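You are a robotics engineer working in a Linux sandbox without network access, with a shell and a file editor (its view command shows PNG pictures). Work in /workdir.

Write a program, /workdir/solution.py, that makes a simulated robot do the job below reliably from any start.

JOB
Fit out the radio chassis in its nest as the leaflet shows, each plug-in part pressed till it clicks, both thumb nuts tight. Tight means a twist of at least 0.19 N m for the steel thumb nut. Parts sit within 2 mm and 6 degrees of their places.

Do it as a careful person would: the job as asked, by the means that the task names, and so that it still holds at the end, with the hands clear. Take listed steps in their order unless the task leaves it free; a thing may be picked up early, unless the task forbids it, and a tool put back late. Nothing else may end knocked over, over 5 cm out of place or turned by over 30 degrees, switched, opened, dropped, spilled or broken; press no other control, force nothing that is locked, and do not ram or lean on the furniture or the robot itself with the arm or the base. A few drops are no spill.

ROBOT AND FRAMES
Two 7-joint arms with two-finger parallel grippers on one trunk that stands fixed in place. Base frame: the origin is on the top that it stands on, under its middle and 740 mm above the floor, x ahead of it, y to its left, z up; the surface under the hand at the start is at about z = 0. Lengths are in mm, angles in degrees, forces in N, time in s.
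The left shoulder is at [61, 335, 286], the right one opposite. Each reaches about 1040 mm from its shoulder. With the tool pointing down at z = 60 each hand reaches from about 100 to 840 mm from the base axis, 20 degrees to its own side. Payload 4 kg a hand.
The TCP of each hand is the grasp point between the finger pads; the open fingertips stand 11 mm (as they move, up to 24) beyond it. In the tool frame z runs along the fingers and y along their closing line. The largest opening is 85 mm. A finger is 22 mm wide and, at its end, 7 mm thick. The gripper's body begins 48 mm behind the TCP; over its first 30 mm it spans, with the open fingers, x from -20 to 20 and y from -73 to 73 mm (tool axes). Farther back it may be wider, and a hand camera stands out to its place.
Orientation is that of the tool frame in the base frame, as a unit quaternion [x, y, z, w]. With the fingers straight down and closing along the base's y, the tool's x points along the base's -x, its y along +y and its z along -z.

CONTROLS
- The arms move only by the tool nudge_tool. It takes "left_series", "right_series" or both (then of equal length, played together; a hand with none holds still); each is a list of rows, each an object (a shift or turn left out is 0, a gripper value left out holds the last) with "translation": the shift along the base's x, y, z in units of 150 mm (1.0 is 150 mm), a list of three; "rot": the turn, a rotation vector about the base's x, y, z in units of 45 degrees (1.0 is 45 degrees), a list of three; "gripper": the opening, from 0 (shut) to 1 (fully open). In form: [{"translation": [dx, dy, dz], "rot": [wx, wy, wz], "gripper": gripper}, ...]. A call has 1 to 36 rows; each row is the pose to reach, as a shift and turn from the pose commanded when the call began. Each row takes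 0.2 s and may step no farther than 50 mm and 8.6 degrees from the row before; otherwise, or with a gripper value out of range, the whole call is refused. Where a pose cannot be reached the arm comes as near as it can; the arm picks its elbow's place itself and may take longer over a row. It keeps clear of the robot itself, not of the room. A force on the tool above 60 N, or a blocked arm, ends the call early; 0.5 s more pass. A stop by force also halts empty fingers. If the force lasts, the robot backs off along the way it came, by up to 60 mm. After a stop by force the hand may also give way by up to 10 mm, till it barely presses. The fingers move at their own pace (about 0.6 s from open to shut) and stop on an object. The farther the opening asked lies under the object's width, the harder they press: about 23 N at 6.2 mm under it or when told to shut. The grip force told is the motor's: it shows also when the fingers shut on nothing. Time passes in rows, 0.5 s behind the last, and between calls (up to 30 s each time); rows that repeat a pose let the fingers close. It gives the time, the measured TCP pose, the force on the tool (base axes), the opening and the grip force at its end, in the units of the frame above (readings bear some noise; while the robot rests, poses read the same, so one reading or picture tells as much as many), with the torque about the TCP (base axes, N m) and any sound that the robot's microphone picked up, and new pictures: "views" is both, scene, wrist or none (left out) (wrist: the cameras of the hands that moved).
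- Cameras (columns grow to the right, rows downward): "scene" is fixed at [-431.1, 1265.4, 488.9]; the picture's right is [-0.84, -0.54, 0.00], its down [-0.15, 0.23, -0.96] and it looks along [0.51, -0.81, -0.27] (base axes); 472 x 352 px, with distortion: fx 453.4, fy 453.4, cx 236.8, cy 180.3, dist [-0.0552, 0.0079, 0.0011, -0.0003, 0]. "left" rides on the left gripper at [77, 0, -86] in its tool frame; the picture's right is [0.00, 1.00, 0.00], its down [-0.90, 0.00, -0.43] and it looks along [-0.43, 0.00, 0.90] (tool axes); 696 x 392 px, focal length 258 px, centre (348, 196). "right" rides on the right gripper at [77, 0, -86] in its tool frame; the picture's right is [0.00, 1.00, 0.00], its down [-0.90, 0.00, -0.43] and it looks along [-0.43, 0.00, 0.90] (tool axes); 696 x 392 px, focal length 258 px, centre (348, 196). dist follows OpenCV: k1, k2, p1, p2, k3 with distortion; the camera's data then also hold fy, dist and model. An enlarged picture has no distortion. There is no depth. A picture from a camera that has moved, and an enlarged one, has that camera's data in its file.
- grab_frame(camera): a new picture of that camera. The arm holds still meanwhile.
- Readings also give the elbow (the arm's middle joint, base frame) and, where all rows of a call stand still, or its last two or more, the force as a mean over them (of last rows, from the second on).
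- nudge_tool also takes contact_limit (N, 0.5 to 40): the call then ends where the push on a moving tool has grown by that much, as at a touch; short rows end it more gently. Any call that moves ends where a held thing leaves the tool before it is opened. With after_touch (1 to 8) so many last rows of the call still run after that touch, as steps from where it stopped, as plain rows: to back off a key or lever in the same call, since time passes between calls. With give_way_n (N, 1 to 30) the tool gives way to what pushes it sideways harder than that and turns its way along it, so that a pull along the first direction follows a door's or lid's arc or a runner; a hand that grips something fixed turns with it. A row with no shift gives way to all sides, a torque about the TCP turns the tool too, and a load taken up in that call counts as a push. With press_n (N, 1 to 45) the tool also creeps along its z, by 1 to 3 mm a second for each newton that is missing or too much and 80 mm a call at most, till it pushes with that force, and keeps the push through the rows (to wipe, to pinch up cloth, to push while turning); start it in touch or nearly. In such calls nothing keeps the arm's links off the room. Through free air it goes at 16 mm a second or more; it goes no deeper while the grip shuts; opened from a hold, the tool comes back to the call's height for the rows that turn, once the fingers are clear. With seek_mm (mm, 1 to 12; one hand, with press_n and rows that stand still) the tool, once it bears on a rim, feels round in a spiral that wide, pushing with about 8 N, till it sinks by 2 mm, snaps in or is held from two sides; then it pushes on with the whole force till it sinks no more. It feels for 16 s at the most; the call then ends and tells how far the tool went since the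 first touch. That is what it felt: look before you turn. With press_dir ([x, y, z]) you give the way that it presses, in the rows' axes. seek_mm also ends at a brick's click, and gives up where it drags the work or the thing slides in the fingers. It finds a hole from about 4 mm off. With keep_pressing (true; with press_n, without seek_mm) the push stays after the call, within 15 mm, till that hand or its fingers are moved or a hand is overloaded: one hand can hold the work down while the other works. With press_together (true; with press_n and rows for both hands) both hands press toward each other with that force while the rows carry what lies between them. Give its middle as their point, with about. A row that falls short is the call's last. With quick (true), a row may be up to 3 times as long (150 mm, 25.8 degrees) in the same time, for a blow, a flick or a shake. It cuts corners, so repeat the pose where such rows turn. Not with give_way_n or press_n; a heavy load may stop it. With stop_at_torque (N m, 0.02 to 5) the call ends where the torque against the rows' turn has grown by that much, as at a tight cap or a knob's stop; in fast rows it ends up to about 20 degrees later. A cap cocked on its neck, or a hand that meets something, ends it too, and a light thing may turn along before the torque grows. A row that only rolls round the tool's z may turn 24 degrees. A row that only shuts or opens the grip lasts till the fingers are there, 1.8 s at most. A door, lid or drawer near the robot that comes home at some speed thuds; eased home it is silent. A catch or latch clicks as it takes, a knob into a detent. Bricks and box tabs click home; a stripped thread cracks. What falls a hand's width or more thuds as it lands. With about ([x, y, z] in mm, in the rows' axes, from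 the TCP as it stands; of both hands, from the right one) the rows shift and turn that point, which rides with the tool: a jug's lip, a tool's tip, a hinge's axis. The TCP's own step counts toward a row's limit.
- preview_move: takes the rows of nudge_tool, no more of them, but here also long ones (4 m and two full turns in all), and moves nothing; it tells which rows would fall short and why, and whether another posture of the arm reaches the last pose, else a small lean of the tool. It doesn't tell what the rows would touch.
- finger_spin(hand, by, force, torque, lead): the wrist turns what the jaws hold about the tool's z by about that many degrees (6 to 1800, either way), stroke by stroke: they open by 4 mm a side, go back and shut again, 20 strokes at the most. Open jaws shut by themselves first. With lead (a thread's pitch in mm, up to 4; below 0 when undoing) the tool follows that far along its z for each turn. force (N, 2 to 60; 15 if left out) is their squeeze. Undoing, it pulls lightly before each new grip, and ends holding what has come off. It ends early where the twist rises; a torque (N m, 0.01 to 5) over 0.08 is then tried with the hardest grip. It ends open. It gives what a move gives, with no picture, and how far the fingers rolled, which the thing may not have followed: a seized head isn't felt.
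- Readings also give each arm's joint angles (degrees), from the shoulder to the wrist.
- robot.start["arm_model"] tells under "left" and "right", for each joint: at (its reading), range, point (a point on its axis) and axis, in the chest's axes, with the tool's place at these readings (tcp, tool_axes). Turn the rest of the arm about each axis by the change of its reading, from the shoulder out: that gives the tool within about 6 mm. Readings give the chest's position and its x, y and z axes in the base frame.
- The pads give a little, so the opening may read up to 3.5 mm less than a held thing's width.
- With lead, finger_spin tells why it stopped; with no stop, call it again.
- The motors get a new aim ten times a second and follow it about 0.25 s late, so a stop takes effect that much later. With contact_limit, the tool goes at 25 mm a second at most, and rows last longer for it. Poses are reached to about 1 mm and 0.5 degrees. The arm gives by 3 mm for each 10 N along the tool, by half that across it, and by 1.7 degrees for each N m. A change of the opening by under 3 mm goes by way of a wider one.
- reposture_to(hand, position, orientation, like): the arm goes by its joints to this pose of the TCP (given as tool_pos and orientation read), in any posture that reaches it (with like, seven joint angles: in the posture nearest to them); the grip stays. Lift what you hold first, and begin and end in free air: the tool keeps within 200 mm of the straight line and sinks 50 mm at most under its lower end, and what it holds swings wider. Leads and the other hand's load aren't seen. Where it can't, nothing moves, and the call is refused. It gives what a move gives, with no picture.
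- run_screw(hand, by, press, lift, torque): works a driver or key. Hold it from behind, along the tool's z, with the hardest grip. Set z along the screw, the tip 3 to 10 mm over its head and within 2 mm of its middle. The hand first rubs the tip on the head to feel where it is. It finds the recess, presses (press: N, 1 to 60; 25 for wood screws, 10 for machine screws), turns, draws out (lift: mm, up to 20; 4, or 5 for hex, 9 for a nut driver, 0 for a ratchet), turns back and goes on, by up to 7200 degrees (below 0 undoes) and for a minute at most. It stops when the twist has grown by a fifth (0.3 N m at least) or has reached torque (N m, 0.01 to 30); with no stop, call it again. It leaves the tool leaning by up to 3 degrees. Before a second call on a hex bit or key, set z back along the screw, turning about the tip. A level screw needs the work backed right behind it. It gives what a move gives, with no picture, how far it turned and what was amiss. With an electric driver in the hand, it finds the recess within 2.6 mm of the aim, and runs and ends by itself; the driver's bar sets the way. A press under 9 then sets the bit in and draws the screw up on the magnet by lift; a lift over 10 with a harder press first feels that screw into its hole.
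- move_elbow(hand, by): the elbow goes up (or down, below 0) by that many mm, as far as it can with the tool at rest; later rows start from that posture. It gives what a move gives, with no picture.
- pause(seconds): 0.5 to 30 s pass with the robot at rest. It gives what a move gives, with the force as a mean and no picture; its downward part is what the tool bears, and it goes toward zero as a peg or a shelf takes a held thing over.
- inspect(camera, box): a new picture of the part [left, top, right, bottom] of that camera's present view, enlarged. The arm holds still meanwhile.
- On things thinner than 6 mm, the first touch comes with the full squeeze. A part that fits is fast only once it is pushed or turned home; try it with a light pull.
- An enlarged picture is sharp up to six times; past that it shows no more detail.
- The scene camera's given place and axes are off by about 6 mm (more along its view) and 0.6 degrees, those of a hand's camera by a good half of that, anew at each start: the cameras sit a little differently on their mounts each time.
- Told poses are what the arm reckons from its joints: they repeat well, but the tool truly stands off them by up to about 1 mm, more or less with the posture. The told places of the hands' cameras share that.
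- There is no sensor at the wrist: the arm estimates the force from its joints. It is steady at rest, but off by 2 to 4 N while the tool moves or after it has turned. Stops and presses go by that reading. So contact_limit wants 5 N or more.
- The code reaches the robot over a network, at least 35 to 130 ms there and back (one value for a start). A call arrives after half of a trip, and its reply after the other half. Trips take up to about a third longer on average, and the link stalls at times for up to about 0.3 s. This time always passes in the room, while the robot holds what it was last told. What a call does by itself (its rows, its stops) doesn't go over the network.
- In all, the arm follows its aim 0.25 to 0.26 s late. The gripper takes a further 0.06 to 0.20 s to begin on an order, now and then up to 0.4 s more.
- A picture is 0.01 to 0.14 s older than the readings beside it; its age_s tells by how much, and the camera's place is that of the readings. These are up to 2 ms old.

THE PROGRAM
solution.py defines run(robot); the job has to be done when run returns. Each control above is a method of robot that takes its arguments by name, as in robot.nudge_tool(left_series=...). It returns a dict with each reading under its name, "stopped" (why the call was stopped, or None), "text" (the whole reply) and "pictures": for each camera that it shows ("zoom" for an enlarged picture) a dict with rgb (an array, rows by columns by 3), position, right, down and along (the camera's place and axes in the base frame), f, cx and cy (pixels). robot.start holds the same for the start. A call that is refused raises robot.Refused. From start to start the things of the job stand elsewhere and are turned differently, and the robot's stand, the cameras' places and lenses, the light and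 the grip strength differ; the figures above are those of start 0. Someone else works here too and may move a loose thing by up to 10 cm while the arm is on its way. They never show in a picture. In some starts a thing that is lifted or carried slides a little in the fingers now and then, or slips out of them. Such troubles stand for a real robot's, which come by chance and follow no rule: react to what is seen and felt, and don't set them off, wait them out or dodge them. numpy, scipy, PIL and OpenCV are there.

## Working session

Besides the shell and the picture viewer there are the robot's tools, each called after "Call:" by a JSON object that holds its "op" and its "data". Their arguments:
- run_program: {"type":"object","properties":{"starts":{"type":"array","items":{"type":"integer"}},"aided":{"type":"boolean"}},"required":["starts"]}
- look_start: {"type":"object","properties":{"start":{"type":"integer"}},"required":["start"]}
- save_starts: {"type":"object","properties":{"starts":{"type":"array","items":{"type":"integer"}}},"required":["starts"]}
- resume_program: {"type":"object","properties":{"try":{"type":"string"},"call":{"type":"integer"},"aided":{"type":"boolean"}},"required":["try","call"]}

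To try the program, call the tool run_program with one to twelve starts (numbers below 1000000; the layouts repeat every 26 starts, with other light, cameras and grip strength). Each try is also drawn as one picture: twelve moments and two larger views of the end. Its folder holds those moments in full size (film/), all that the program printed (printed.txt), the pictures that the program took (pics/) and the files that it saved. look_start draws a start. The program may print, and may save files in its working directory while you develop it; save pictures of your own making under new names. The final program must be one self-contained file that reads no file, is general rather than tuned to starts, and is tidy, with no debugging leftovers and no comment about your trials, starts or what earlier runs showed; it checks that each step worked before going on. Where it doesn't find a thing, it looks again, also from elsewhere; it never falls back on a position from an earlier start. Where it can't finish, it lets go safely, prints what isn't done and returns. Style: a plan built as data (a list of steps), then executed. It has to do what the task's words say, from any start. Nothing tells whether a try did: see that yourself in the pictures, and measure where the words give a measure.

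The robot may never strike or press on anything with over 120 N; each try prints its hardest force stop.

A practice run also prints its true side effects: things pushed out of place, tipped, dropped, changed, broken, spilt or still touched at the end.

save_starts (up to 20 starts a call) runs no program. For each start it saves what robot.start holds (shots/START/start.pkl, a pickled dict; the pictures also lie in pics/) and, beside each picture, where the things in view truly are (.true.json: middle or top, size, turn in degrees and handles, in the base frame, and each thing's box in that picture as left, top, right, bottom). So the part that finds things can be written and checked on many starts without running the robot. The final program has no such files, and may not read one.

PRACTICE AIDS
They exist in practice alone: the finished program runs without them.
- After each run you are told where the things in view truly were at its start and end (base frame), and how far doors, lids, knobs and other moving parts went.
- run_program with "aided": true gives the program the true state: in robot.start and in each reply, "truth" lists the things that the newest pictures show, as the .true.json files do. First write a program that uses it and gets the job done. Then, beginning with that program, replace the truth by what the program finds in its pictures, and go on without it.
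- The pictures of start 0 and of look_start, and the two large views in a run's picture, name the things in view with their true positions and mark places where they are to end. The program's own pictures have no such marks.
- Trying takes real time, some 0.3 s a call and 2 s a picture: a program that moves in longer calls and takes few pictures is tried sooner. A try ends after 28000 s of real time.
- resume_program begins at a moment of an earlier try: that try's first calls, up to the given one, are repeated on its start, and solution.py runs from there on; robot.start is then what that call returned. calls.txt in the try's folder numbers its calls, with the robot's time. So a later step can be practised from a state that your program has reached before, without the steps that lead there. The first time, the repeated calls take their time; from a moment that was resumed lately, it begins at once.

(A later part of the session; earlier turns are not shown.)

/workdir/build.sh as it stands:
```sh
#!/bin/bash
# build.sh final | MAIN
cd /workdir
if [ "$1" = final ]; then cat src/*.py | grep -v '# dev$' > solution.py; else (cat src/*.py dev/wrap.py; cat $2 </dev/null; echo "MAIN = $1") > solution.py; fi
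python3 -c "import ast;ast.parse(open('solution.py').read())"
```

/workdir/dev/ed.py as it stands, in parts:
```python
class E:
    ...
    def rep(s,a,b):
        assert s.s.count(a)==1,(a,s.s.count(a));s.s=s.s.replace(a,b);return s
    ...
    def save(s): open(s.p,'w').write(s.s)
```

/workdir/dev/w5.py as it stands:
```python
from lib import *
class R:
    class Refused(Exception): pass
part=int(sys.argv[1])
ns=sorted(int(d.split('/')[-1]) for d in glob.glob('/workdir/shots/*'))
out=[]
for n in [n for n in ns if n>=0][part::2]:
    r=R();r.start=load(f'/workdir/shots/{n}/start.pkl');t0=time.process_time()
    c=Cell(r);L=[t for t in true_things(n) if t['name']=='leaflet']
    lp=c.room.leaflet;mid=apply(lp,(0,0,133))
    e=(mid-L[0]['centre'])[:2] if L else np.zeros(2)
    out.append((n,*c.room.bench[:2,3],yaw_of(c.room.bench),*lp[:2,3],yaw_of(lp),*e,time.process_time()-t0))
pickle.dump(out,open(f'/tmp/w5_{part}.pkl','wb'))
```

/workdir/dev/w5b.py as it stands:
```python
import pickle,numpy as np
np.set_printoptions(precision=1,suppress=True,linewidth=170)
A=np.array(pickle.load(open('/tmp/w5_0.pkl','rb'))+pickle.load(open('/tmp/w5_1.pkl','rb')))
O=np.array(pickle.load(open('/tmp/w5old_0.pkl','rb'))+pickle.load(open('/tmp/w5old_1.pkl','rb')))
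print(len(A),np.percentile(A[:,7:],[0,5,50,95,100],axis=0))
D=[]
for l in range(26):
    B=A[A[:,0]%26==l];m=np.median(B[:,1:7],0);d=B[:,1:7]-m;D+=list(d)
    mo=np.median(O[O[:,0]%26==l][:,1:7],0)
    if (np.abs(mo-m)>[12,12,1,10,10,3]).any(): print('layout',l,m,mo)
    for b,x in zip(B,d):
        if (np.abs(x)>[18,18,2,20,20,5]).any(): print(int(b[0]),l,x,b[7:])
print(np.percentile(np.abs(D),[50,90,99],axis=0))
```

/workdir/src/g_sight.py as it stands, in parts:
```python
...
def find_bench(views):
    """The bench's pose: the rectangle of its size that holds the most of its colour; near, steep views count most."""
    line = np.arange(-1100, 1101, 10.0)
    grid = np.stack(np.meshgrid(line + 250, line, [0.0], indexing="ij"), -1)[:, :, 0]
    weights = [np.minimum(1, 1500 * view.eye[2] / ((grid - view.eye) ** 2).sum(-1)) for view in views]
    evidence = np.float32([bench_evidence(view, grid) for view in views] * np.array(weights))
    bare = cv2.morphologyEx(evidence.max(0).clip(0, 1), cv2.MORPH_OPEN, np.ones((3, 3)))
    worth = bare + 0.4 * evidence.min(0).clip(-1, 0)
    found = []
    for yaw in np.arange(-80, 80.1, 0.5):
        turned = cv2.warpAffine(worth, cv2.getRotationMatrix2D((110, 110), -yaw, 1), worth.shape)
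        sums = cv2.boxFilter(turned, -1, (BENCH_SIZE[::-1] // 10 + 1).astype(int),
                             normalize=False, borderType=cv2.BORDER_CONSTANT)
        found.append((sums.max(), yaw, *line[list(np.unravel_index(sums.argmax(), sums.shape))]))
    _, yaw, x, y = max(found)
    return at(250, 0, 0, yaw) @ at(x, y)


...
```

View /workdir/pics/m.png

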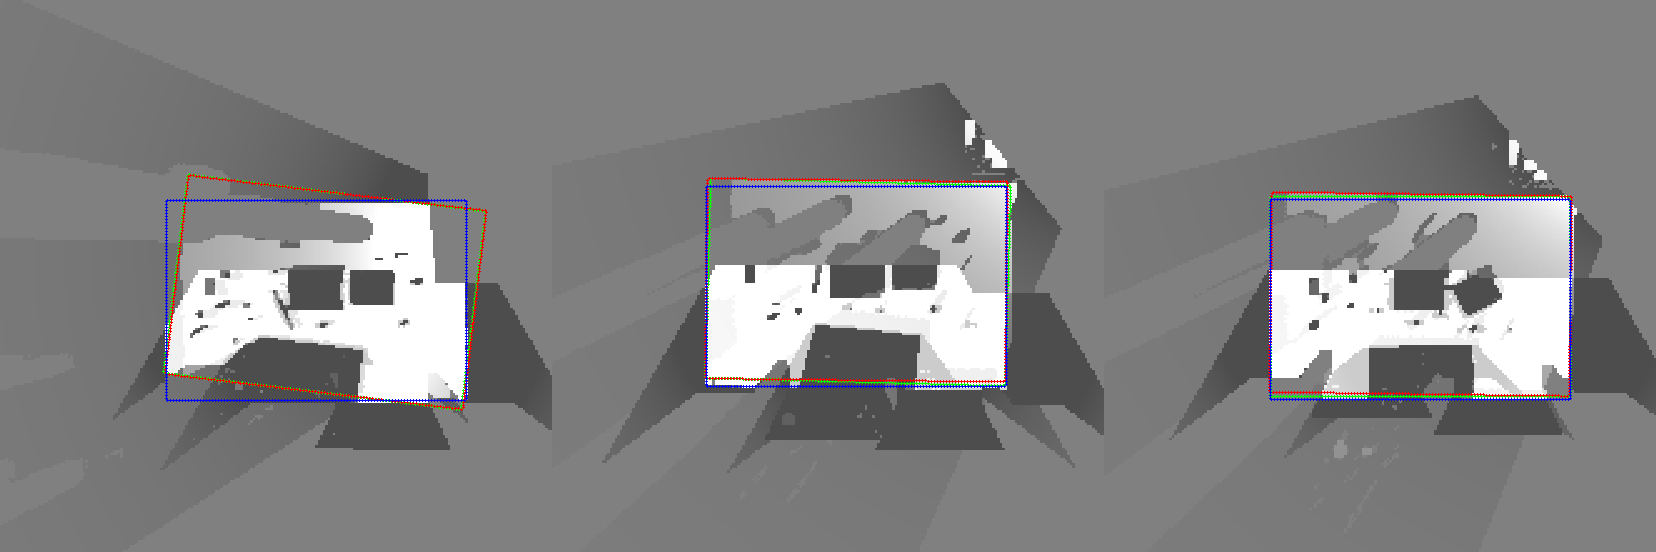

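```bash
cd /workdir && python3 - <<'EOF'
import sys
sys.path.insert(0,'dev')
from ed import E
E('src/g_sight.py').rep('''    worth = bare + 0.4 * evidence.min(0).clip(-1, 0)
''','''    covered = -evidence.min(0).clip(-1, 0)
    worth = np.maximum(bare - 0.4 * covered, -0.1 * covered)
''').save()
EOF
cd dev; (OMP_NUM_THREADS=1 python3 w5.py 0 & sleep 2; OMP_NUM_THREADS=1 python3 w5.py 1; wait); python3 w5b.py
```

```text
153 [[ -3.3 -11.5   1.8]
 [ -1.9  -5.    1.9]
 [  0.    0.    2.2]
 [  6.    3.9   3. ]
 [  9.5   8.8   3.5]]
53 1 [-18.3   1.5  -0.4  -0.9   0.    0.3] [0.  0.  1.9]
5 5 [-18.   10.5   0.5  -1.1  12.6  -0.2] [0.  0.  2.1]
11 11 [  4.4 -19.   -1.    0.    2.3   0.4] [0. 0. 2.]
1051 11 [-22.3   0.    0.   -1.2  -0.    0. ] [1.9 0.3 2.4]
layout 12 [252.4 -37.7  -0.1 514.2  17.  -92.7] [237.  -36.1  -0.1 514.2  17.5 -92.7]
1005 17 [-21.3   8.7  -0.2  -0.5   3.5   0.2] [2.7 1.7 1.9]
1110 18 [20.1 -7.6  0.3  0.9 -8.5  0.2] [0.  0.  2.7]
1060 20 [-22.5   1.1  -0.8  -2.7  -0.1   0.3] [0.  0.  2.6]
1086 20 [18.5 10.1  0.8  3.8  1.9 -0.8] [7.5 2.9 2.8]
1037 23 [-24.2   0.4  -0.6  -3.6   0.5  -0.2] [-1.7 -1.   2. ]
[[ 4.9  3.4  0.2  1.3  1.6  0.2]
 [14.9 11.   0.6  3.9  5.5  0.7]
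 [22.4 17.3  1.4  6.2 11.8  1.7]]
```

```bash
cd /workdir && ./build.sh plain_run
```

```text
(no output)
```

Call:
{"op": "run_program", "data": {"starts": [233,1014,1061,1042,1054,1035,1067,1105,1082,1116,229,236]}}

```text
start 233: the program ran to its end; ended at 1632 s after 614 calls; force stops 0; side effects: none; picture: runs/045_start233/film.png
truly, at the start (base frame, mm): green main board middle [264.0, 184.0, 22.0], turned 93.0 degrees; white spacer middle [128.0, 289.0, 16.0], turned 119.0 degrees; white spacer middle [153.0, 337.0, 16.0], turned -113.0 degrees; hold-down bridge middle [254.0, -188.0, 8.0], turned 18.0 degrees; brown power connector middle [275.0, 317.0, 12.0], turned 19.0 degrees; grey speaker connector middle [355.0, 359.0, 12.0], turned -34.0 degrees; yellow phone connector middle [193.0, 341.0, 12.0], turned 159.0 degrees; silver tuner middle [167.0, -377.0, 15.0], turned -112.0 degrees; black heat sink middle [408.0, -458.0, 13.0], turned -104.0 degrees; gold shield can middle [333.0, -337.0, 8.0], turned 156.0 degrees; orange relay middle [342.0, 8.0, 11.0], turned -16.0 degrees; red blade fuse middle [185.0, -258.0, 10.0], turned 116.0 degrees; green blade fuse middle [338.0, -284.0, 10.0], turned -92.0 degrees; steel thumb nut middle [223.0, -520.0, 9.0], turned -87.0 degrees; steel thumb nut middle [359.0, -417.0, 9.0], turned 1.0 degrees; leaflet middle [498.0, -21.0, 133.0], turned -98.0 degrees
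truly, at the end (base frame, mm): green main board middle [192.0, -39.0, 32.0], turned -90.0 degrees; white spacer middle [192.0, -112.0, 37.0], turned 153.0 degrees; white spacer middle [192.0, 32.0, 37.0], turned 156.0 degrees; hold-down bridge middle [192.0, -41.0, 61.0], turned 90.0 degrees; brown power connector middle [242.0, 6.0, 34.0], turned 89.0 degrees; grey speaker connector middle [242.0, -42.0, 34.0], turned -90.0 degrees; yellow phone connector middle [242.0, -86.0, 34.0], turned -91.0 degrees; silver tuner middle [192.0, -5.0, 37.0], turned -90.0 degrees; blue wireless module middle [192.0, -76.0, 37.0], turned -90.0 degrees; black heat sink middle [145.0, 17.0, 35.0], turned 89.0 degrees; gold shield can middle [145.0, -25.0, 30.0], turned -91.0 degrees; orange relay middle [145.0, -55.0, 33.0], turned 0.0 degrees; orange relay middle [145.0, -79.0, 33.0], turned 90.0 degrees; red blade fuse middle [135.0, -106.0, 31.0], turned 90.0 degrees; green blade fuse middle [161.0, -106.0, 31.0], turned -90.0 degrees; steel thumb nut middle [192.0, -112.0, 66.0], turned 91.0 degrees
Trouble: the green main board was not between the fingers.
Trouble: the green main board does not go over the studs.
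Trouble: the robot refused a move: it found no way there; nothing moved.
All parts are fitted and both thumb nuts are tight.
robot time 1632.2 real 1830 cpu 115 MB 234

start 1014: the program ran to its end; ended at 1293 s after 490 calls; force stops 0; side effects: none; picture: runs/045_start1014/film.png
truly, at the start (base frame, mm): green main board middle [275.0, 349.0, 24.0], turned -14.0 degrees; white spacer middle [429.0, 195.0, 16.0], turned 52.0 degrees; white spacer middle [427.0, 317.0, 16.0], turned -9.0 degrees; hold-down bridge middle [365.0, -30.0, 8.0], turned 12.0 degrees; brown power connector middle [482.0, 457.0, 12.0], turned 123.0 degrees; grey speaker connector middle [577.0, 477.0, 12.0], turned 27.0 degrees; yellow phone connector middle [325.0, 542.0, 12.0], turned -85.0 degrees; blue wireless module middle [280.0, 36.0, 15.0], turned -54.0 degrees; orange relay middle [499.0, -301.0, 11.0], turned -111.0 degrees; red blade fuse middle [481.0, -195.0, 10.0], turned 114.0 degrees; steel thumb nut middle [442.0, 89.0, 9.0], turned -176.0 degrees; steel thumb nut middle [485.0, -72.0, 9.0], turned -1.0 degrees; leaflet middle [610.0, 206.0, 133.0], turned -94.0 degrees
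truly, at the end (base frame, mm): green main board middle [292.0, 160.0, 32.0], turned -90.0 degrees; white spacer middle [292.0, 232.0, 37.0], turned 51.0 degrees; white spacer middle [292.0, 88.0, 37.0], turned -68.0 degrees; hold-down bridge middle [293.0, 160.0, 61.0], turned 90.0 degrees; brown power connector middle [342.0, 206.0, 34.0], turned 91.0 degrees; grey speaker connector middle [342.0, 158.0, 34.0], turned 90.0 degrees; yellow phone connector middle [342.0, 115.0, 34.0], turned -89.0 degrees; silver tuner middle [292.0, 194.0, 37.0], turned 90.0 degrees; blue wireless module middle [292.0, 124.0, 37.0], turned -90.0 degrees; black heat sink middle [245.0, 217.0, 35.0], turned 90.0 degrees; gold shield can middle [245.0, 175.0, 30.0], turned 90.0 degrees; orange relay middle [245.0, 121.0, 33.0], turned 91.0 degrees; orange relay middle [245.0, 145.0, 33.0], turned 0.0 degrees; red blade fuse middle [236.0, 94.0, 31.0], turned 90.0 degrees; green blade fuse middle [262.0, 94.0, 31.0], turned 91.0 degrees; steel thumb nut middle [292.0, 232.0, 66.0], turned -168.0 degrees
All parts are fitted and both thumb nuts are tight.
robot time 1292.7 real 1510 cpu 85 MB 216

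start 1061: the program ran to its end; ended at 1360 s after 503 calls; force stops 0; side effects: none; picture: runs/045_start1061/film.png
truly, at the start (base frame, mm): green main board middle [360.0, 376.0, 12.0], turned -178.0 degrees; white spacer middle [339.0, 184.0, 16.0], turned -2.0 degrees; white spacer middle [278.0, 478.0, 16.0], turned 113.0 degrees; hold-down bridge middle [312.0, -154.0, 8.0], turned 100.0 degrees; brown power connector middle [331.0, 82.0, 12.0], turned 37.0 degrees; grey speaker connector middle [329.0, 544.0, 12.0], turned 98.0 degrees; yellow phone connector middle [291.0, 198.0, 12.0], turned -179.0 degrees; silver tuner middle [198.0, -118.0, 15.0], turned 7.0 degrees; blue wireless module middle [119.0, -204.0, 15.0], turned 15.0 degrees; black heat sink middle [71.0, -72.0, 13.0], turned -123.0 degrees; gold shield can middle [400.0, -194.0, 8.0], turned -120.0 degrees; orange relay middle [258.0, -130.0, 11.0], turned 162.0 degrees; orange relay middle [222.0, -235.0, 11.0], turned -62.0 degrees; steel thumb nut middle [267.0, -461.0, 9.0], turned -135.0 degrees; steel thumb nut middle [56.0, -156.0, 9.0], turned 37.0 degrees; leaflet middle [496.0, 75.0, 133.0], turned -92.0 degrees
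truly, at the end (base frame, mm): green main board middle [192.0, 60.0, 32.0], turned -90.0 degrees; white spacer middle [192.0, -11.0, 37.0], turned 114.0 degrees; hold-down bridge middle [191.0, 61.0, 61.0], turned -90.0 degrees; brown power connector middle [242.0, 105.0, 34.0], turned 89.0 degrees; grey speaker connector middle [242.0, 57.0, 34.0], turned 89.0 degrees; yellow phone connector middle [242.0, 13.0, 34.0], turned 90.0 degrees; blue wireless module middle [192.0, 23.0, 37.0], turned 90.0 degrees; black heat sink middle [145.0, 116.0, 35.0], turned -90.0 degrees; gold shield can middle [145.0, 74.0, 30.0], turned 89.0 degrees; orange relay middle [145.0, 20.0, 33.0], turned 90.0 degrees; orange relay middle [145.0, 44.0, 33.0], turned -90.0 degrees; red blade fuse middle [135.0, -7.0, 31.0], turned 90.0 degrees; green blade fuse middle [161.0, -7.0, 31.0], turned 90.0 degrees; steel thumb nut middle [192.0, -12.0, 66.0], turned -164.0 degrees; steel thumb nut middle [192.0, 132.0, 66.0], turned 70.0 degrees; leaflet middle [496.0, 75.0, 133.0], turned -92.0 degrees
Trouble: the orange relay was not between the fingers.
All parts are fitted and both thumb nuts are tight.
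robot time 1360.1 real 1574 cpu 82 MB 222

start 1042: the program ran to its end; ended at 1698 s after 585 calls; force stops 0; side effects: none; picture: runs/045_start1042/film.png
truly, at the start (base frame, mm): green main board middle [292.0, 382.0, 24.0], turned -90.0 degrees; white spacer middle [366.0, 507.0, 16.0], turned -83.0 degrees; white spacer middle [248.0, 523.0, 16.0], turned 107.0 degrees; hold-down bridge middle [389.0, -57.0, 8.0], turned -3.0 degrees; brown power connector middle [184.0, 479.0, 12.0], turned 9.0 degrees; grey speaker connector middle [145.0, 567.0, 12.0], turned 116.0 degrees; yellow phone connector middle [400.0, 470.0, 12.0], turned 179.0 degrees; silver tuner middle [161.0, 117.0, 15.0], turned -145.0 degrees; blue wireless module middle [318.0, -152.0, 15.0], turned -135.0 degrees; black heat sink middle [518.0, -115.0, 13.0], turned -134.0 degrees; orange relay middle [391.0, -261.0, 11.0], turned -89.0 degrees; orange relay middle [216.0, -100.0, 11.0], turned -1.0 degrees; red blade fuse middle [442.0, 57.0, 10.0], turned 165.0 degrees; green blade fuse middle [471.0, -331.0, 10.0], turned -62.0 degrees; steel thumb nut middle [430.0, 150.0, 9.0], turned -73.0 degrees; leaflet middle [606.0, 189.0, 133.0], turned -96.0 degrees
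truly, at the end (base frame, mm): green main board middle [292.0, 160.0, 32.0], turned -90.0 degrees; white spacer middle [293.0, 232.0, 37.0], turned -113.0 degrees; white spacer middle [292.0, 87.0, 37.0], turned 45.0 degrees; hold-down bridge middle [292.0, 160.0, 61.0], turned 90.0 degrees; brown power connector middle [343.0, 206.0, 34.0], turned -90.0 degrees; grey speaker connector middle [342.0, 158.0, 34.0], turned 90.0 degrees; yellow phone connector middle [342.0, 114.0, 34.0], turned 90.0 degrees; silver tuner middle [293.0, 194.0, 37.0], turned -90.0 degrees; blue wireless module middle [292.0, 123.0, 37.0], turned -90.0 degrees; black heat sink middle [246.0, 216.0, 35.0], turned -90.0 degrees; gold shield can middle [245.0, 174.0, 30.0], turned 90.0 degrees; orange relay middle [245.0, 144.0, 33.0], turned -89.0 degrees; orange relay middle [245.0, 120.0, 33.0], turned -1.0 degrees; red blade fuse middle [236.0, 93.0, 32.0], turned 90.0 degrees; green blade fuse middle [262.0, 93.0, 31.0], turned -90.0 degrees; steel thumb nut middle [292.0, 232.0, 66.0], turned -72.0 degrees
Trouble: the steel thumb nut slipped out of the fingers.
Trouble: the thumb nut does not get tight.
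Trouble: the thumb nut does not get tight.
All parts are fitted and both thumb nuts are tight.
robot time 1698.4 real 2108 cpu 130 MB 234

start 1054: the program ran to its end; ended at 1691 s after 627 calls; force stops 0; side effects: none; picture: runs/045_start1054/film.png
truly, at the start (base frame, mm): green main board middle [100.0, 130.0, 12.0], turned -19.0 degrees; white spacer middle [-170.0, 129.0, 16.0], turned -11.0 degrees; white spacer middle [-64.0, -249.0, 16.0], turned -95.0 degrees; hold-down bridge middle [255.0, -541.0, 8.0], turned 135.0 degrees; brown power connector middle [-78.0, 53.0, 12.0], turned -160.0 degrees; grey speaker connector middle [-26.0, -180.0, 12.0], turned -23.0 degrees; yellow phone connector middle [47.0, -203.0, 12.0], turned 147.0 degrees; silver tuner middle [423.0, -303.0, 15.0], turned 110.0 degrees; blue wireless module middle [366.0, -405.0, 15.0], turned -141.0 degrees; black heat sink middle [681.0, -404.0, 13.0], turned -75.0 degrees; gold shield can middle [608.0, -467.0, 8.0], turned 69.0 degrees; orange relay middle [381.0, -464.0, 11.0], turned 148.0 degrees; orange relay middle [385.0, -151.0, 11.0], turned 171.0 degrees; red blade fuse middle [536.0, -337.0, 10.0], turned 54.0 degrees; green blade fuse middle [417.0, -508.0, 10.0], turned -77.0 degrees; steel thumb nut middle [383.0, -332.0, 9.0], turned -61.0 degrees
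truly, at the end (base frame, mm): green main board middle [234.0, -246.0, 32.0], turned -45.0 degrees; white spacer middle [184.0, -196.0, 37.0], turned 4.0 degrees; white spacer middle [286.0, -297.0, 37.0], turned -51.0 degrees; hold-down bridge middle [235.0, -246.0, 61.0], turned 135.0 degrees; brown power connector middle [237.0, -178.0, 34.0], turned 135.0 degrees; grey speaker connector middle [271.0, -212.0, 34.0], turned -46.0 degrees; yellow phone connector middle [302.0, -243.0, 34.0], turned 134.0 degrees; silver tuner middle [210.0, -222.0, 37.0], turned 134.0 degrees; blue wireless module middle [260.0, -272.0, 37.0], turned 135.0 degrees; black heat sink middle [161.0, -240.0, 35.0], turned 135.0 degrees; gold shield can middle [191.0, -269.0, 30.0], turned -45.0 degrees; orange relay middle [229.0, -308.0, 33.0], turned 45.0 degrees; orange relay middle [212.0, -291.0, 33.0], turned 134.0 degrees; red blade fuse middle [242.0, -333.0, 31.0], turned 135.0 degrees; green blade fuse middle [260.0, -315.0, 31.0], turned -45.0 degrees; steel thumb nut middle [184.0, -195.0, 66.0], turned -105.0 degrees
All parts are fitted and both thumb nuts are tight.
robot time 1691.4 real 1897 cpu 134 MB 222

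start 1035: the program ran to its end; ended at 1391 s after 521 calls; force stops 0; side effects: none; picture: runs/045_start1035/film.png
truly, at the start (base frame, mm): green main board middle [360.0, 376.0, 12.0], turned -178.0 degrees; white spacer middle [339.0, 184.0, 16.0], turned -2.0 degrees; white spacer middle [278.0, 478.0, 16.0], turned 113.0 degrees; hold-down bridge middle [312.0, -154.0, 8.0], turned 100.0 degrees; brown power connector middle [331.0, 82.0, 12.0], turned 37.0 degrees; grey speaker connector middle [329.0, 543.0, 12.0], turned 98.0 degrees; yellow phone connector middle [291.0, 197.0, 12.0], turned -179.0 degrees; silver tuner middle [198.0, -118.0, 15.0], turned 7.0 degrees; blue wireless module middle [119.0, -204.0, 15.0], turned 15.0 degrees; black heat sink middle [71.0, -72.0, 13.0], turned -123.0 degrees; gold shield can middle [400.0, -194.0, 8.0], turned -120.0 degrees; orange relay middle [222.0, -235.0, 11.0], turned -62.0 degrees; steel thumb nut middle [267.0, -461.0, 9.0], turned -135.0 degrees; leaflet middle [496.0, 75.0, 133.0], turned -92.0 degrees
truly, at the end (base frame, mm): green main board middle [192.0, 61.0, 32.0], turned -90.0 degrees; white spacer middle [191.0, 132.0, 37.0], turned 27.0 degrees; white spacer middle [191.0, -12.0, 37.0], turned -34.0 degrees; hold-down bridge middle [191.0, 60.0, 61.0], turned 90.0 degrees; brown power connector middle [242.0, 107.0, 34.0], turned 90.0 degrees; grey speaker connector middle [242.0, 59.0, 34.0], turned -91.0 degrees; yellow phone connector middle [242.0, 15.0, 34.0], turned 89.0 degrees; silver tuner middle [192.0, 95.0, 37.0], turned 89.0 degrees; blue wireless module middle [192.0, 24.0, 37.0], turned 89.0 degrees; black heat sink middle [145.0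, 117.0, 35.0], turned -91.0 degrees; gold shield can middle [145.0, 75.0, 30.0], turned 89.0 degrees; orange relay middle [145.0, 45.0, 33.0], turned 179.0 degrees; orange relay middle [145.0, 21.0, 33.0], turned -91.0 degrees; red blade fuse middle [136.0, -6.0, 31.0], turned 89.0 degrees; green blade fuse middle [162.0, -6.0, 31.0], turned -91.0 degrees; steel thumb nut middle [192.0, -12.0, 66.0], turned -167.0 degrees
All parts are fitted and both thumb nuts are tight.
robot time 1391.0 real 1581 cpu 82 MB 218

start 1067: the program ran to its end; ended at 1206 s after 468 calls; force stops 0; side effects: none; picture: runs/045_start1067/film.png
truly, at the start (base frame, mm): green main board middle [292.0, 382.0, 24.0], turned -90.0 degrees; white spacer middle [398.0, 206.0, 16.0], turned -45.0 degrees; white spacer middle [142.0, 314.0, 16.0], turned 118.0 degrees; hold-down bridge middle [355.0, -6.0, 8.0], turned 57.0 degrees; brown power connector middle [438.0, 514.0, 12.0], turned 165.0 degrees; grey speaker connector middle [155.0, 674.0, 12.0], turned 178.0 degrees; yellow phone connector middle [316.0, 543.0, 12.0], turned -50.0 degrees; silver tuner middle [400.0, -349.0, 15.0], turned 82.0 degrees; blue wireless module middle [547.0, -40.0, 15.0], turned 112.0 degrees; black heat sink middle [526.0, -181.0, 13.0], turned 53.0 degrees; gold shield can middle [456.0, -59.0, 8.0], turned -85.0 degrees; orange relay middle [385.0, -256.0, 11.0], turned -78.0 degrees; green blade fuse middle [247.0, -86.0, 10.0], turned 30.0 degrees; steel thumb nut middle [393.0, -170.0, 9.0], turned -5.0 degrees; leaflet middle [556.0, 223.0, 133.0], turned -89.0 degrees
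truly, at the end (base frame, mm): green main board middle [292.0, 160.0, 32.0], turned -90.0 degrees; white spacer middle [292.0, 232.0, 37.0], turned -4.0 degrees; white spacer middle [292.0, 88.0, 37.0], turned 116.0 degrees; hold-down bridge middle [292.0, 160.0, 61.0], turned 90.0 degrees; brown power connector middle [342.0, 206.0, 34.0], turned 90.0 degrees; grey speaker connector middle [342.0, 158.0, 34.0], turned 90.0 degrees; yellow phone connector middle [342.0, 114.0, 34.0], turned -90.0 degrees; silver tuner middle [292.0, 194.0, 37.0], turned 90.0 degrees; blue wireless module middle [292.0, 124.0, 37.0], turned 90.0 degrees; black heat sink middle [245.0, 217.0, 35.0], turned -90.0 degrees; gold shield can middle [245.0, 175.0, 30.0], turned -90.0 degrees; orange relay middle [245.0, 121.0, 33.0], turned -1.0 degrees; orange relay middle [245.0, 145.0, 33.0], turned 0.0 degrees; red blade fuse middle [235.0, 94.0, 31.0], turned 90.0 degrees; green blade fuse middle [261.0, 94.0, 31.0], turned 90.0 degrees; steel thumb nut middle [292.0, 88.0, 66.0], turned -167.0 degrees
All parts are fitted and both thumb nuts are tight.
robot time 1205.5 real 1443 cpu 73 MB 213

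start 1105: the program ran to its end; ended at 2066 s after 784 calls; force stops 0; side effects: none; picture: runs/045_start1105/film.png
truly, at the start (base frame, mm): green main board middle [358.0, 405.0, 23.0], turned -168.0 degrees; white spacer middle [435.0, 232.0, 16.0], turned 149.0 degrees; white spacer middle [177.0, 465.0, 16.0], turned 148.0 degrees; hold-down bridge middle [413.0, -106.0, 8.0], turned -77.0 degrees; brown power connector middle [198.0, 551.0, 12.0], turned -136.0 degrees; grey speaker connector middle [506.0, 494.0, 12.0], turned 160.0 degrees; yellow phone connector middle [248.0, 536.0, 12.0], turned 103.0 degrees; silver tuner middle [448.0, -305.0, 15.0], turned 59.0 degrees; blue wireless module middle [425.0, 44.0, 15.0], turned -139.0 degrees; black heat sink middle [330.0, -381.0, 13.0], turned 144.0 degrees; gold shield can middle [457.0, 173.0, 8.0], turned 95.0 degrees; orange relay middle [342.0, -146.0, 11.0], turned 131.0 degrees; orange relay middle [293.0, -132.0, 11.0], turned 121.0 degrees; green blade fuse middle [462.0, -13.0, 10.0], turned 89.0 degrees; steel thumb nut middle [314.0, 10.0, 9.0], turned -43.0 degrees; leaflet middle [601.0, 120.0, 133.0], turned -89.0 degrees
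truly, at the end (base frame, mm): green main board middle [292.0, 160.0, 32.0], turned -90.0 degrees; white spacer middle [292.0, 232.0, 37.0], turned 180.0 degrees; white spacer middle [292.0, 88.0, 37.0], turned -180.0 degrees; hold-down bridge middle [292.0, 160.0, 61.0], turned -89.0 degrees; brown power connector middle [342.0, 206.0, 34.0], turned 89.0 degrees; grey speaker connector middle [342.0, 158.0, 34.0], turned 90.0 degrees; yellow phone connector middle [342.0, 114.0, 34.0], turned 90.0 degrees; silver tuner middle [292.0, 194.0, 37.0], turned 91.0 degrees; blue wireless module middle [292.0, 123.0, 37.0], turned -89.0 degrees; black heat sink middle [245.0, 216.0, 35.0], turned -90.0 degrees; gold shield can middle [245.0, 174.0, 30.0], turned 91.0 degrees; orange relay middle [245.0, 144.0, 33.0], turned -180.0 degrees; orange relay middle [245.0, 120.0, 33.0], turned -180.0 degrees; red blade fuse middle [236.0, 93.0, 31.0], turned -90.0 degrees; green blade fuse middle [262.0, 93.0, 31.0], turned 91.0 degrees; steel thumb nut middle [292.0, 88.0, 66.0], turned -51.0 degrees
Trouble: the brown power connector was not between the fingers.
Trouble: the black heat sink slipped out of the fingers.
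Trouble: the steel thumb nut slipped out of the fingers.
Trouble: the steel thumb nut slipped out of the fingers.
Trouble: the steel thumb nut slipped out of the fingers.
Trouble: the steel thumb nut slipped out of the fingers.
Trouble: the steel thumb nut slipped out of the fingers.
All parts are fitted and both thumb nuts are tight.
robot time 2065.8 real 2521 cpu 335 MB 251

start 1082: the program ran to its end; ended at 1178 s after 454 calls; force stops 0; side effects: none; picture: runs/045_start1082/film.png
truly, at the start (base frame, mm): green main board middle [197.0, -16.0, 23.0], turned -115.0 degrees; white spacer middle [-2.0, -143.0, 16.0], turned 71.0 degrees; white spacer middle [-47.0, -135.0, 16.0], turned 4.0 degrees; hold-down bridge middle [350.0, -530.0, 8.0], turned -76.0 degrees; brown power connector middle [436.0, -72.0, 12.0], turned -34.0 degrees; grey speaker connector middle [54.0, 138.0, 12.0], turned -27.0 degrees; yellow phone connector middle [194.0, 162.0, 12.0], turned -176.0 degrees; silver tuner middle [591.0, -297.0, 15.0], turned 77.0 degrees; blue wireless module middle [630.0, -412.0, 15.0], turned -42.0 degrees; black heat sink middle [449.0, -346.0, 13.0], turned 169.0 degrees; gold shield can middle [276.0, -358.0, 8.0], turned -40.0 degrees; orange relay middle [380.0, -66.0, 11.0], turned 127.0 degrees; orange relay middle [715.0, -417.0, 11.0], turned -95.0 degrees; red blade fuse middle [223.0, -297.0, 10.0], turned -110.0 degrees; green blade fuse middle [537.0, -314.0, 10.0], turned 31.0 degrees; steel thumb nut middle [397.0, -425.0, 9.0], turned 100.0 degrees
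truly, at the end (base frame, mm): green main board middle [306.0, -176.0, 32.0], turned -45.0 degrees; white spacer middle [255.0, -125.0, 37.0], turned 86.0 degrees; white spacer middle [357.0, -226.0, 37.0], turned 107.0 degrees; hold-down bridge middle [306.0, -176.0, 61.0], turned -45.0 degrees; brown power connector middle [308.0, -108.0, 34.0], turned -45.0 degrees; grey speaker connector middle [342.0, -142.0, 34.0], turned -45.0 degrees; yellow phone connector middle [374.0, -172.0, 34.0], turned 135.0 degrees; silver tuner middle [282.0, -152.0, 37.0], turned 135.0 degrees; blue wireless module middle [332.0, -202.0, 37.0], turned -45.0 degrees; black heat sink middle [233.0, -170.0, 35.0], turned 135.0 degrees; gold shield can middle [263.0, -199.0, 30.0], turned -45.0 degrees; orange relay middle [284.0, -220.0, 33.0], turned 135.0 degrees; orange relay middle [301.0, -237.0, 33.0], turned -45.0 degrees; red blade fuse middle [314.0, -263.0, 31.0], turned -45.0 degrees; green blade fuse middle [332.0, -244.0, 31.0], turned 135.0 degrees; steel thumb nut middle [255.0, -124.0, 66.0], turned -156.0 degrees
All parts are fitted and both thumb nuts are tight.
robot time 1178.2 real 1494 cpu 74 MB 212

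start 1116: the program ran to its end; ended at 1715 s after 669 calls; force stops 0; side effects: none; picture: runs/045_start1116/film.png
truly, at the start (base frame, mm): green main board middle [268.0, 338.0, 24.0], turned 0.0 degrees; white spacer middle [292.0, 646.0, 16.0], turned 39.0 degrees; white spacer middle [393.0, 355.0, 16.0], turned 5.0 degrees; hold-down bridge middle [457.0, 184.0, 8.0], turned 91.0 degrees; brown power connector middle [411.0, 494.0, 12.0], turned -136.0 degrees; yellow phone connector middle [371.0, 556.0, 12.0], turned 86.0 degrees; silver tuner middle [443.0, -59.0, 15.0], turned 26.0 degrees; blue wireless module middle [199.0, -11.0, 15.0], turned 177.0 degrees; black heat sink middle [275.0, -329.0, 13.0], turned 63.0 degrees; gold shield can middle [382.0, -20.0, 8.0], turned 76.0 degrees; orange relay middle [426.0, -158.0, 11.0], turned 96.0 degrees; orange relay middle [422.0, -290.0, 11.0], turned -169.0 degrees; red blade fuse middle [267.0, -164.0, 10.0], turned -91.0 degrees; green blade fuse middle [351.0, -269.0, 10.0], turned 59.0 degrees; steel thumb nut middle [514.0, -87.0, 9.0], turned -98.0 degrees; steel thumb nut middle [294.0, -20.0, 9.0], turned 165.0 degrees
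truly, at the end (base frame, mm): green main board middle [292.0, 160.0, 32.0], turned -90.0 degrees; white spacer middle [292.0, 88.0, 37.0], turned -112.0 degrees; hold-down bridge middle [292.0, 160.0, 61.0], turned 90.0 degrees; brown power connector middle [342.0, 206.0, 34.0], turned 90.0 degrees; grey speaker connector middle [342.0, 158.0, 34.0], turned 90.0 degrees; yellow phone connector middle [342.0, 114.0, 34.0], turned 90.0 degrees; silver tuner middle [292.0, 194.0, 37.0], turned 90.0 degrees; black heat sink middle [245.0, 217.0, 35.0], turned -90.0 degrees; gold shield can middle [245.0, 175.0, 30.0], turned 90.0 degrees; orange relay middle [245.0, 145.0, 33.0], turned -180.0 degrees; orange relay middle [245.0, 121.0, 33.0], turned -90.0 degrees; red blade fuse middle [236.0, 94.0, 31.0], turned -90.0 degrees; green blade fuse middle [262.0, 94.0, 31.0], turned 90.0 degrees; steel thumb nut middle [292.0, 232.0, 66.0], turned -79.0 degrees; steel thumb nut middle [292.0, 88.0, 66.0], turned 132.0 degrees; leaflet middle [613.0, 213.0, 133.0], turned -89.0 degrees
Trouble: the brown power connector slipped out of the fingers.
Trouble: the brown power connector slipped out of the fingers.
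All parts are fitted and both thumb nuts are tight.
robot time 1715.3 real 1959 cpu 195 MB 547

start 229: the program ran to its end; ended at 1419 s after 529 calls; force stops 0; side effects: none; picture: runs/045_start229/film.png
truly, at the start (base frame, mm): green main board middle [360.0, 376.0, 12.0], turned -178.0 degrees; white spacer middle [339.0, 184.0, 16.0], turned -2.0 degrees; white spacer middle [278.0, 478.0, 16.0], turned 113.0 degrees; hold-down bridge middle [312.0, -154.0, 8.0], turned 100.0 degrees; brown power connector middle [331.0, 82.0, 12.0], turned 37.0 degrees; grey speaker connector middle [329.0, 543.0, 12.0], turned 98.0 degrees; yellow phone connector middle [291.0, 197.0, 12.0], turned -179.0 degrees; silver tuner middle [198.0, -118.0, 15.0], turned 7.0 degrees; blue wireless module middle [119.0, -204.0, 15.0], turned 15.0 degrees; black heat sink middle [71.0, -72.0, 13.0], turned -123.0 degrees; gold shield can middle [400.0, -194.0, 8.0], turned -120.0 degrees; orange relay middle [258.0, -130.0, 11.0], turned 162.0 degrees; orange relay middle [222.0, -235.0, 11.0], turned -62.0 degrees; red blade fuse middle [180.0, -281.0, 10.0], turned 136.0 degrees; green blade fuse middle [191.0, -172.0, 10.0], turned -18.0 degrees; steel thumb nut middle [267.0, -461.0, 9.0], turned -135.0 degrees
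truly, at the end (base frame, mm): green main board middle [192.0, 60.0, 32.0], turned -90.0 degrees; white spacer middle [191.0, 132.0, 37.0], turned 26.0 degrees; white spacer middle [192.0, -12.0, 37.0], turned -67.0 degrees; hold-down bridge middle [192.0, 61.0, 61.0], turned 90.0 degrees; brown power connector middle [242.0, 106.0, 34.0], turned 90.0 degrees; grey speaker connector middle [242.0, 58.0, 34.0], turned 90.0 degrees; yellow phone connector middle [242.0, 14.0, 34.0], turned 90.0 degrees; blue wireless module middle [192.0, 23.0, 37.0], turned 90.0 degrees; black heat sink middle [145.0, 116.0, 35.0], turned -90.0 degrees; gold shield can middle [145.0, 74.0, 30.0], turned 90.0 degrees; orange relay middle [145.0, 44.0, 33.0], turned -180.0 degrees; orange relay middle [145.0, 20.0, 33.0], turned -90.0 degrees; red blade fuse middle [136.0, -7.0, 31.0], turned 90.0 degrees; green blade fuse middle [162.0, -7.0, 31.0], turned -90.0 degrees; steel thumb nut middle [192.0, -12.0, 66.0], turned -107.0 degrees; steel thumb nut middle [192.0, 132.0, 66.0], turned 68.0 degrees
Trouble: the green main board was not between the fingers.
All parts are fitted and both thumb nuts are tight.
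robot time 1419.2 real 1603 cpu 90 MB 224

start 236: the program ran to its end; ended at 1308 s after 503 calls; force stops 0; side effects: none; picture: runs/045_start236/film.png
truly, at the start (base frame, mm): green main board middle [292.0, 382.0, 24.0], turned -90.0 degrees; white spacer middle [366.0, 507.0, 16.0], turned -83.0 degrees; white spacer middle [248.0, 523.0, 16.0], turned 107.0 degrees; hold-down bridge middle [389.0, -56.0, 8.0], turned -3.0 degrees; brown power connector middle [183.0, 479.0, 12.0], turned 9.0 degrees; grey speaker connector middle [145.0, 567.0, 12.0], turned 116.0 degrees; yellow phone connector middle [400.0, 470.0, 12.0], turned 179.0 degrees; silver tuner middle [161.0, 117.0, 15.0], turned -145.0 degrees; blue wireless module middle [318.0, -152.0, 15.0], turned -135.0 degrees; black heat sink middle [519.0, -114.0, 13.0], turned -134.0 degrees; orange relay middle [391.0, -261.0, 11.0], turned -89.0 degrees; orange relay middle [216.0, -100.0, 11.0], turned -1.0 degrees; red blade fuse middle [442.0, 57.0, 10.0], turned 165.0 degrees; green blade fuse middle [471.0, -330.0, 10.0], turned -62.0 degrees; steel thumb nut middle [430.0, 150.0, 9.0], turned -73.0 degrees; leaflet middle [606.0, 189.0, 133.0], turned -96.0 degrees
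truly, at the end (base frame, mm): green main board middle [292.0, 160.0, 32.0], turned -90.0 degrees; white spacer middle [292.0, 232.0, 37.0], turned -173.0 degrees; white spacer middle [292.0, 88.0, 37.0], turned 18.0 degrees; hold-down bridge middle [293.0, 160.0, 61.0], turned 90.0 degrees; brown power connector middle [342.0, 206.0, 34.0], turned -90.0 degrees; grey speaker connector middle [342.0, 158.0, 34.0], turned 90.0 degrees; yellow phone connector middle [342.0, 114.0, 34.0], turned 90.0 degrees; silver tuner middle [292.0, 194.0, 37.0], turned -90.0 degrees; blue wireless module middle [292.0, 123.0, 37.0], turned -90.0 degrees; black heat sink middle [245.0, 216.0, 35.0], turned -90.0 degrees; gold shield can middle [245.0, 174.0, 30.0], turned 90.0 degrees; orange relay middle [245.0, 144.0, 33.0], turned -90.0 degrees; orange relay middle [245.0, 120.0, 33.0], turned 0.0 degrees; red blade fuse middle [236.0, 93.0, 31.0], turned 89.0 degrees; green blade fuse middle [262.0, 93.0, 31.0], turned -90.0 degrees; steel thumb nut middle [292.0, 232.0, 66.0], turned -77.0 degrees
Trouble: the yellow phone connector was not between the fingers.
Trouble: the orange relay slipped out of the fingers.
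All parts are fitted and both thumb nuts are tight.
robot time 1307.8 real 1518 cpu 106 MB 233
```

```bash
cd /workdir && ./build.sh final && cp solution.py /tmp/final_v2.py && grep -E "spun|nut caught|TROUBLE|seated steel|STEP.*nut" runs/045_start1042/log.txt | cut -c1-330 | tail -42
```

```text
[907 #400] spun [ 0.06 -0.75  3.51] ['fingers rolled: 682.0', 'strokes: 6', 'stopped: the twist at the wrist rose to the torque asked for']
[907 #401] seated steel thumb nut -0.20984579918875568 0.9065556101077439 ['snap']
[926 #403] spun [ 1.23 -0.94  3.64] ['fingers rolled: 120.0', 'strokes: 3']
[926 #404] seated steel thumb nut -0.11012136656241722 0.9088509188701253 ['snap']
[946 #406] spun [0.3  0.02 2.75] ['fingers rolled: 120.0', 'strokes: 3']
[946 #407] seated steel thumb nut -0.19569054658389717 0.8585111872934151 ['snap']
[977 #409] spun [ 0.04 -0.16  4.02] ['fingers rolled: 87.0', 'strokes: 3', 'stopped: the twist at the wrist rose to the torque asked for']
[977 #410] seated steel thumb nut -0.2942106861322671 0.8677676500080233 ['snap']
[979 #411] STEP second thumb nut tight right pitch 10 10 cost 29 final False [119.4  -26.31   0.  ] [0. 0. 1.]
[994 #420] TROUBLE the steel thumb nut slipped out of the fingers 
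[1050 #449] STEP second thumb nut tight right pitch 45 45 cost 16 final False [438.65  35.52  17.  ] [-0. -0. -1.]
[1153 #481] STEP second thumb nut tight left pitch 45 45 cost 11 final False [437.27 146.44  12.3 ] [0. 1. 0.]
[1244 #512] STEP second thumb nut tight right pitch 0 0 cost 2 final True [153.43 155.03   0.  ] [0. 0. 1.]
[1273 #528] nut caught True 6.6001359594227935 17.7
[1323 #530] spun [ 0.13 -0.24  5.2 ] ['fingers rolled: 720.0', 'strokes: 5']
[1323 #531] seated steel thumb nut 3.641064438455281 0.8438219718469 ['snap', 'thud']
[1382 #533] spun [-0.29 -0.83  2.89] ['fingers rolled: 720.0', 'strokes: 5']
[1382 #534] seated steel thumb nut 1.9034844447427446 0.8194249280807002 ['snap', 'thud']
[1447 #536] spun [-0.22  0.09  3.27] ['fingers rolled: 684.0', 'strokes: 6', 'stopped: the twist at the wrist rose to the torque asked for']
[1447 #537] seated steel thumb nut 0.15821197085767125 0.9156695268606063 ['snap', 'thud']
[1458 #539] spun [-0.25  0.65  2.86] ['fingers rolled: 120.0', 'strokes: 2']
[1458 #540] seated steel thumb nut -0.06459965677799318 0.8189766898561279 ['snap', 'thud']
[1485 #542] spun [0.06 0.45 4.35] ['fingers rolled: 120.0', 'strokes: 3']
[1485 #543] seated steel thumb nut -0.039453009167594644 0.7993200176753904 ['snap', 'thud']
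[1510 #545] spun [-0.63 -0.54  3.48] ['fingers rolled: 120.0', 'strokes: 3']
[1510 #546] seated steel thumb nut -0.1485709974695979 0.825003864110489 ['snap', 'thud']
[1510 #546] TROUBLE the thumb nut does not get tight 
[1552 #553] spun [ 0.21 -0.29  2.23] ['fingers rolled: 86.0', 'strokes: 4', 'stopped: the twist at the wrist rose to the torque asked for']
[1552 #554] seated steel thumb nut 0.14788534555901833 0.921880295070704 ['snap', 'thud']
[1570 #556] spun [ 0.32 -0.11  3.55] ['fingers rolled: 120.0', 'strokes: 3']
[1570 #557] seated steel thumb nut 0.3302365341503162 0.909291799693148 ['snap', 'thud']
[1589 #559] spun [-0.6   0.26  3.68] ['fingers rolled: 120.0', 'strokes: 3']
[1589 #560] seated steel thumb nut -0.05808799386657171 0.9194000807641883 ['snap', 'thud']
[1616 #562] spun [-0.29 -0.12  3.69] ['fingers rolled: 120.0', 'strokes: 4']
[1616 #563] seated steel thumb nut -0.06739651511607292 0.9208044916724835 ['snap', 'thud']
[1616 #563] TROUBLE the thumb nut does not get tight 
[1657 #570] spun [-0.91 -0.05  4.  ] ['fingers rolled: 112.0', 'strokes: 5', 'stopped: the twist at the wrist rose to the torque asked for']
[1657 #571] seated steel thumb nut -0.11170778150524541 0.8723855941827419 ['snap', 'thud']
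[1667 #573] spun [-0.41 -0.61  3.07] ['fingers rolled: 120.0', 'strokes: 2']
[1667 #574] seated steel thumb nut -0.14939997147158834 0.8102458267114124 ['snap', 'thud']
[1693 #576] spun [ 0.4  -0.6   3.46] ['fingers rolled: 103.0', 'strokes: 3', 'stopped: the twist at the wrist rose to the torque asked for']
[1693 #577] seated steel thumb nut 0.14412730985973354 0.926083278643517 ['snap', 'thud']
```

```bash
cd /workdir && grep -E "STEP|TROUBLE|thread on|hover|set down|board seated|ASTRAY" runs/045_start233/log.txt | cut -c1-200 | head -24; echo; grep -E "STEP|TROUBLE|hover|set down|ASTRAY|nut caught" runs/045_start1105/log.txt | sed -n '/first thumb/,$p' | cut -c1-190 | head -50
```

```text
[175 #86] STEP board onto the studs, red ring over the red pin right pitch 8 0 cost 6 final True [263.28 183.54  11.07] [0. 0. 1.]
[190 #91] hover green main board 0.7554288091524327 0.7808219178082192 [-0.38 -0.14 -0.56] 0.7032245402018121
[190 #91]    kept 032_hover
[198 #95] TROUBLE the green main board was not between the fingers 
[214 #106] STEP board onto the studs, red ring over the red pin left pitch 0 0 cost 6 final True [320.01 181.71   1.5 ] [0. 0. 1.]
[227 #109] hover green main board 0.7394129505743898 0.821917808219178 [ 0.1   0.09 -0.78] 0.2196591402771252
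[227 #109]    kept 036_hover
[257 #123] thread on (0, 0) 4.6 [0.12 0.  ]
[270 #131] thread on (0, 0) 4.7 [-0.08  0.3 ]
[282 #138] thread on (1.3, 0) 4.7 [0.37 0.34]
[293 #144] thread on (-1.3, 0) 4.4 [-0.73 -0.35]
[305 #151] thread on (0, 1) 4.4 [-0.57  0.59]
[313 #155] thread on (0, -1) 7.5 [ 0.23 -0.52]
[313 #155] TROUBLE the green main board does not go over the studs 
[338 #174] STEP board onto the studs, red ring over the red pin right pitch 9 0 cost 4 final True [291.98 116.78  14.1 ] [0. 0. 1.]
[356 #179] hover green main board 0.6819333969904978 0.6493506493506493 [-0.07 -0.58  0.11] 0.6207112783110932
[356 #179]    kept 043_hover
[382 #190] thread on (0, 0) 0.2 [-0.22  0.31]
[385 #193] board seated [ 0.1  -0.06 20.71] [-0.1   0.02 -0.38] 0.8108961811242633
[427 #207] STEP brown power connector into its socket right pitch 0 0 cost 4 final True [275.66 316.61   0.  ] [0. 0. 1.]
[443 #213] hover brown power connector 0.8862591476767986 0.9012345679012346 [ 0.01 -0.3   0.  ] 0.7218236539680623
[443 #213]    kept 044_hover
[471 #228] STEP grey speaker connector into its socket left pitch 0 0 cost 4 final True [355.   359.12   0.  ] [0. 0. 1.]
[477 #231] hover grey speaker connector 0.8249534571158682 0.8518518518518519 [-0.22  0.37  0.  ] 0.10575009454864821

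[910 #454] STEP first thumb nut tight right pitch 0 0 cost 1 final True [311.9   12.03   0.  ] [0. 0. 1.]
[914 #457] hover steel thumb nut 0.7570670771602814 0.8641975308641975 [ 1.55 -1.81  0.  ] 0.0
[914 #457]    kept 071_hover
[936 #470] nut caught True 6.099675521086468 -21.8
[1136 #483] STEP second thumb nut tight left pitch 0 0 cost 4 final True [ 203.55 -130.95    0.  ] [0. 0. 1.]
[1154 #488] hover steel thumb nut 0.7634472385766375 0.8765432098765432 [ 0.52 -1.15  0.  ] 0.0
[1154 #488]    kept 076_hover
[1165 #494] TROUBLE the steel thumb nut slipped out of the fingers 
[1209 #517] STEP second thumb nut tight right pitch 27 63 cost 42 final False [273.42   7.36  12.3 ] [0. 1. 0.]
[1238 #521] hover steel thumb nut 0.6199637425802343 0.7283950617283951 [-0.23 -0.31  0.  ] 0.5611116067879393
[1238 #521]    kept 081_hover
[1248 #528] TROUBLE the steel thumb nut slipped out of the fingers 
[1304 #554] STEP second thumb nut tight left pitch 45 45 cost 11 final False [323.84  15.04  17.  ] [-0. -0. -1.]
[1329 #559] hover steel thumb nut 0.5376520531593477 0.8765432098765432 [0.15 0.39 0.  ] 1.1641640029783623e-15
[1329 #559]    kept 086_hover
[1335 #563] TROUBLE the steel thumb nut slipped out of the fingers 
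[1382 #588] STEP second thumb nut tight left pitch 45 45 cost 14 final False [322.47  -6.32  17.  ] [-0. -0. -1.]
[1413 #593] hover steel thumb nut 0.561686217270164 0.8518518518518519 [ 0.37 -0.37  0.  ] 4.557774406679151e-15
[1413 #593]    kept 091_hover
[1421 #598] TROUBLE the steel thumb nut slipped out of the fingers 
[1480 #625] STEP second thumb nut tight left pitch 54 36 cost 11 final False [289.66 -23.1   17.  ] [-0. -0. -1.]
[1510 #629] hover steel thumb nut 0.5882935917085508 0.8888888888888888 [0.54 0.15 0.  ] 1.590278317363861e-15
[1510 #629]    kept 095_hover
[1535 #640] set down -0.06292524499428254
[1570 #654] STEP second thumb nut tight left pitch 45 45 cost 8 final False [433.84 162.66  12.3 ] [0. 1. 0.]
[1600 #658] hover steel thumb nut 0.7451966826756216 0.9753086419753086 [-0.32  0.22  0.  ] 0.1503181740280077
[1600 #658]    kept 097_hover
[1610 #664] TROUBLE the steel thumb nut slipped out of the fingers 
[1670 #691] STEP second thumb nut tight left pitch 54 36 cost 11 final False [467.96 181.58  17.  ] [-0. -0. -1.]
[1695 #695] hover steel thumb nut 0.5964854774981062 0.8888888888888888 [0.24 0.21 0.  ] 1.3772216398496212e-15
[1695 #695]    kept 102_hover
[1720 #706] set down 0.4747790881079066
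[1755 #720] STEP second thumb nut tight left pitch 45 45 cost 8 final False [428.05 162.54  12.3 ] [0. 1. 0.]
[1779 #724] hover steel thumb nut 0.7628341986821133 0.9753086419753086 [-0.36  0.56  0.  ] 0.1982234090977318
[1779 #724]    kept 104_hover
[1807 #735] set down -0.37075798982710495
[1842 #751] STEP second thumb nut tight right pitch 0 0 cost 2 final True [154.03 151.32   0.  ] [0. 0. 1.]
[1850 #754] hover steel thumb nut 0.7005403458966769 0.8518518518518519 [-0.11  0.05  0.  ] 0.0
[1850 #754]    kept 106_hover
[1871 #767] nut caught True 6.500913729696272 17.4
```

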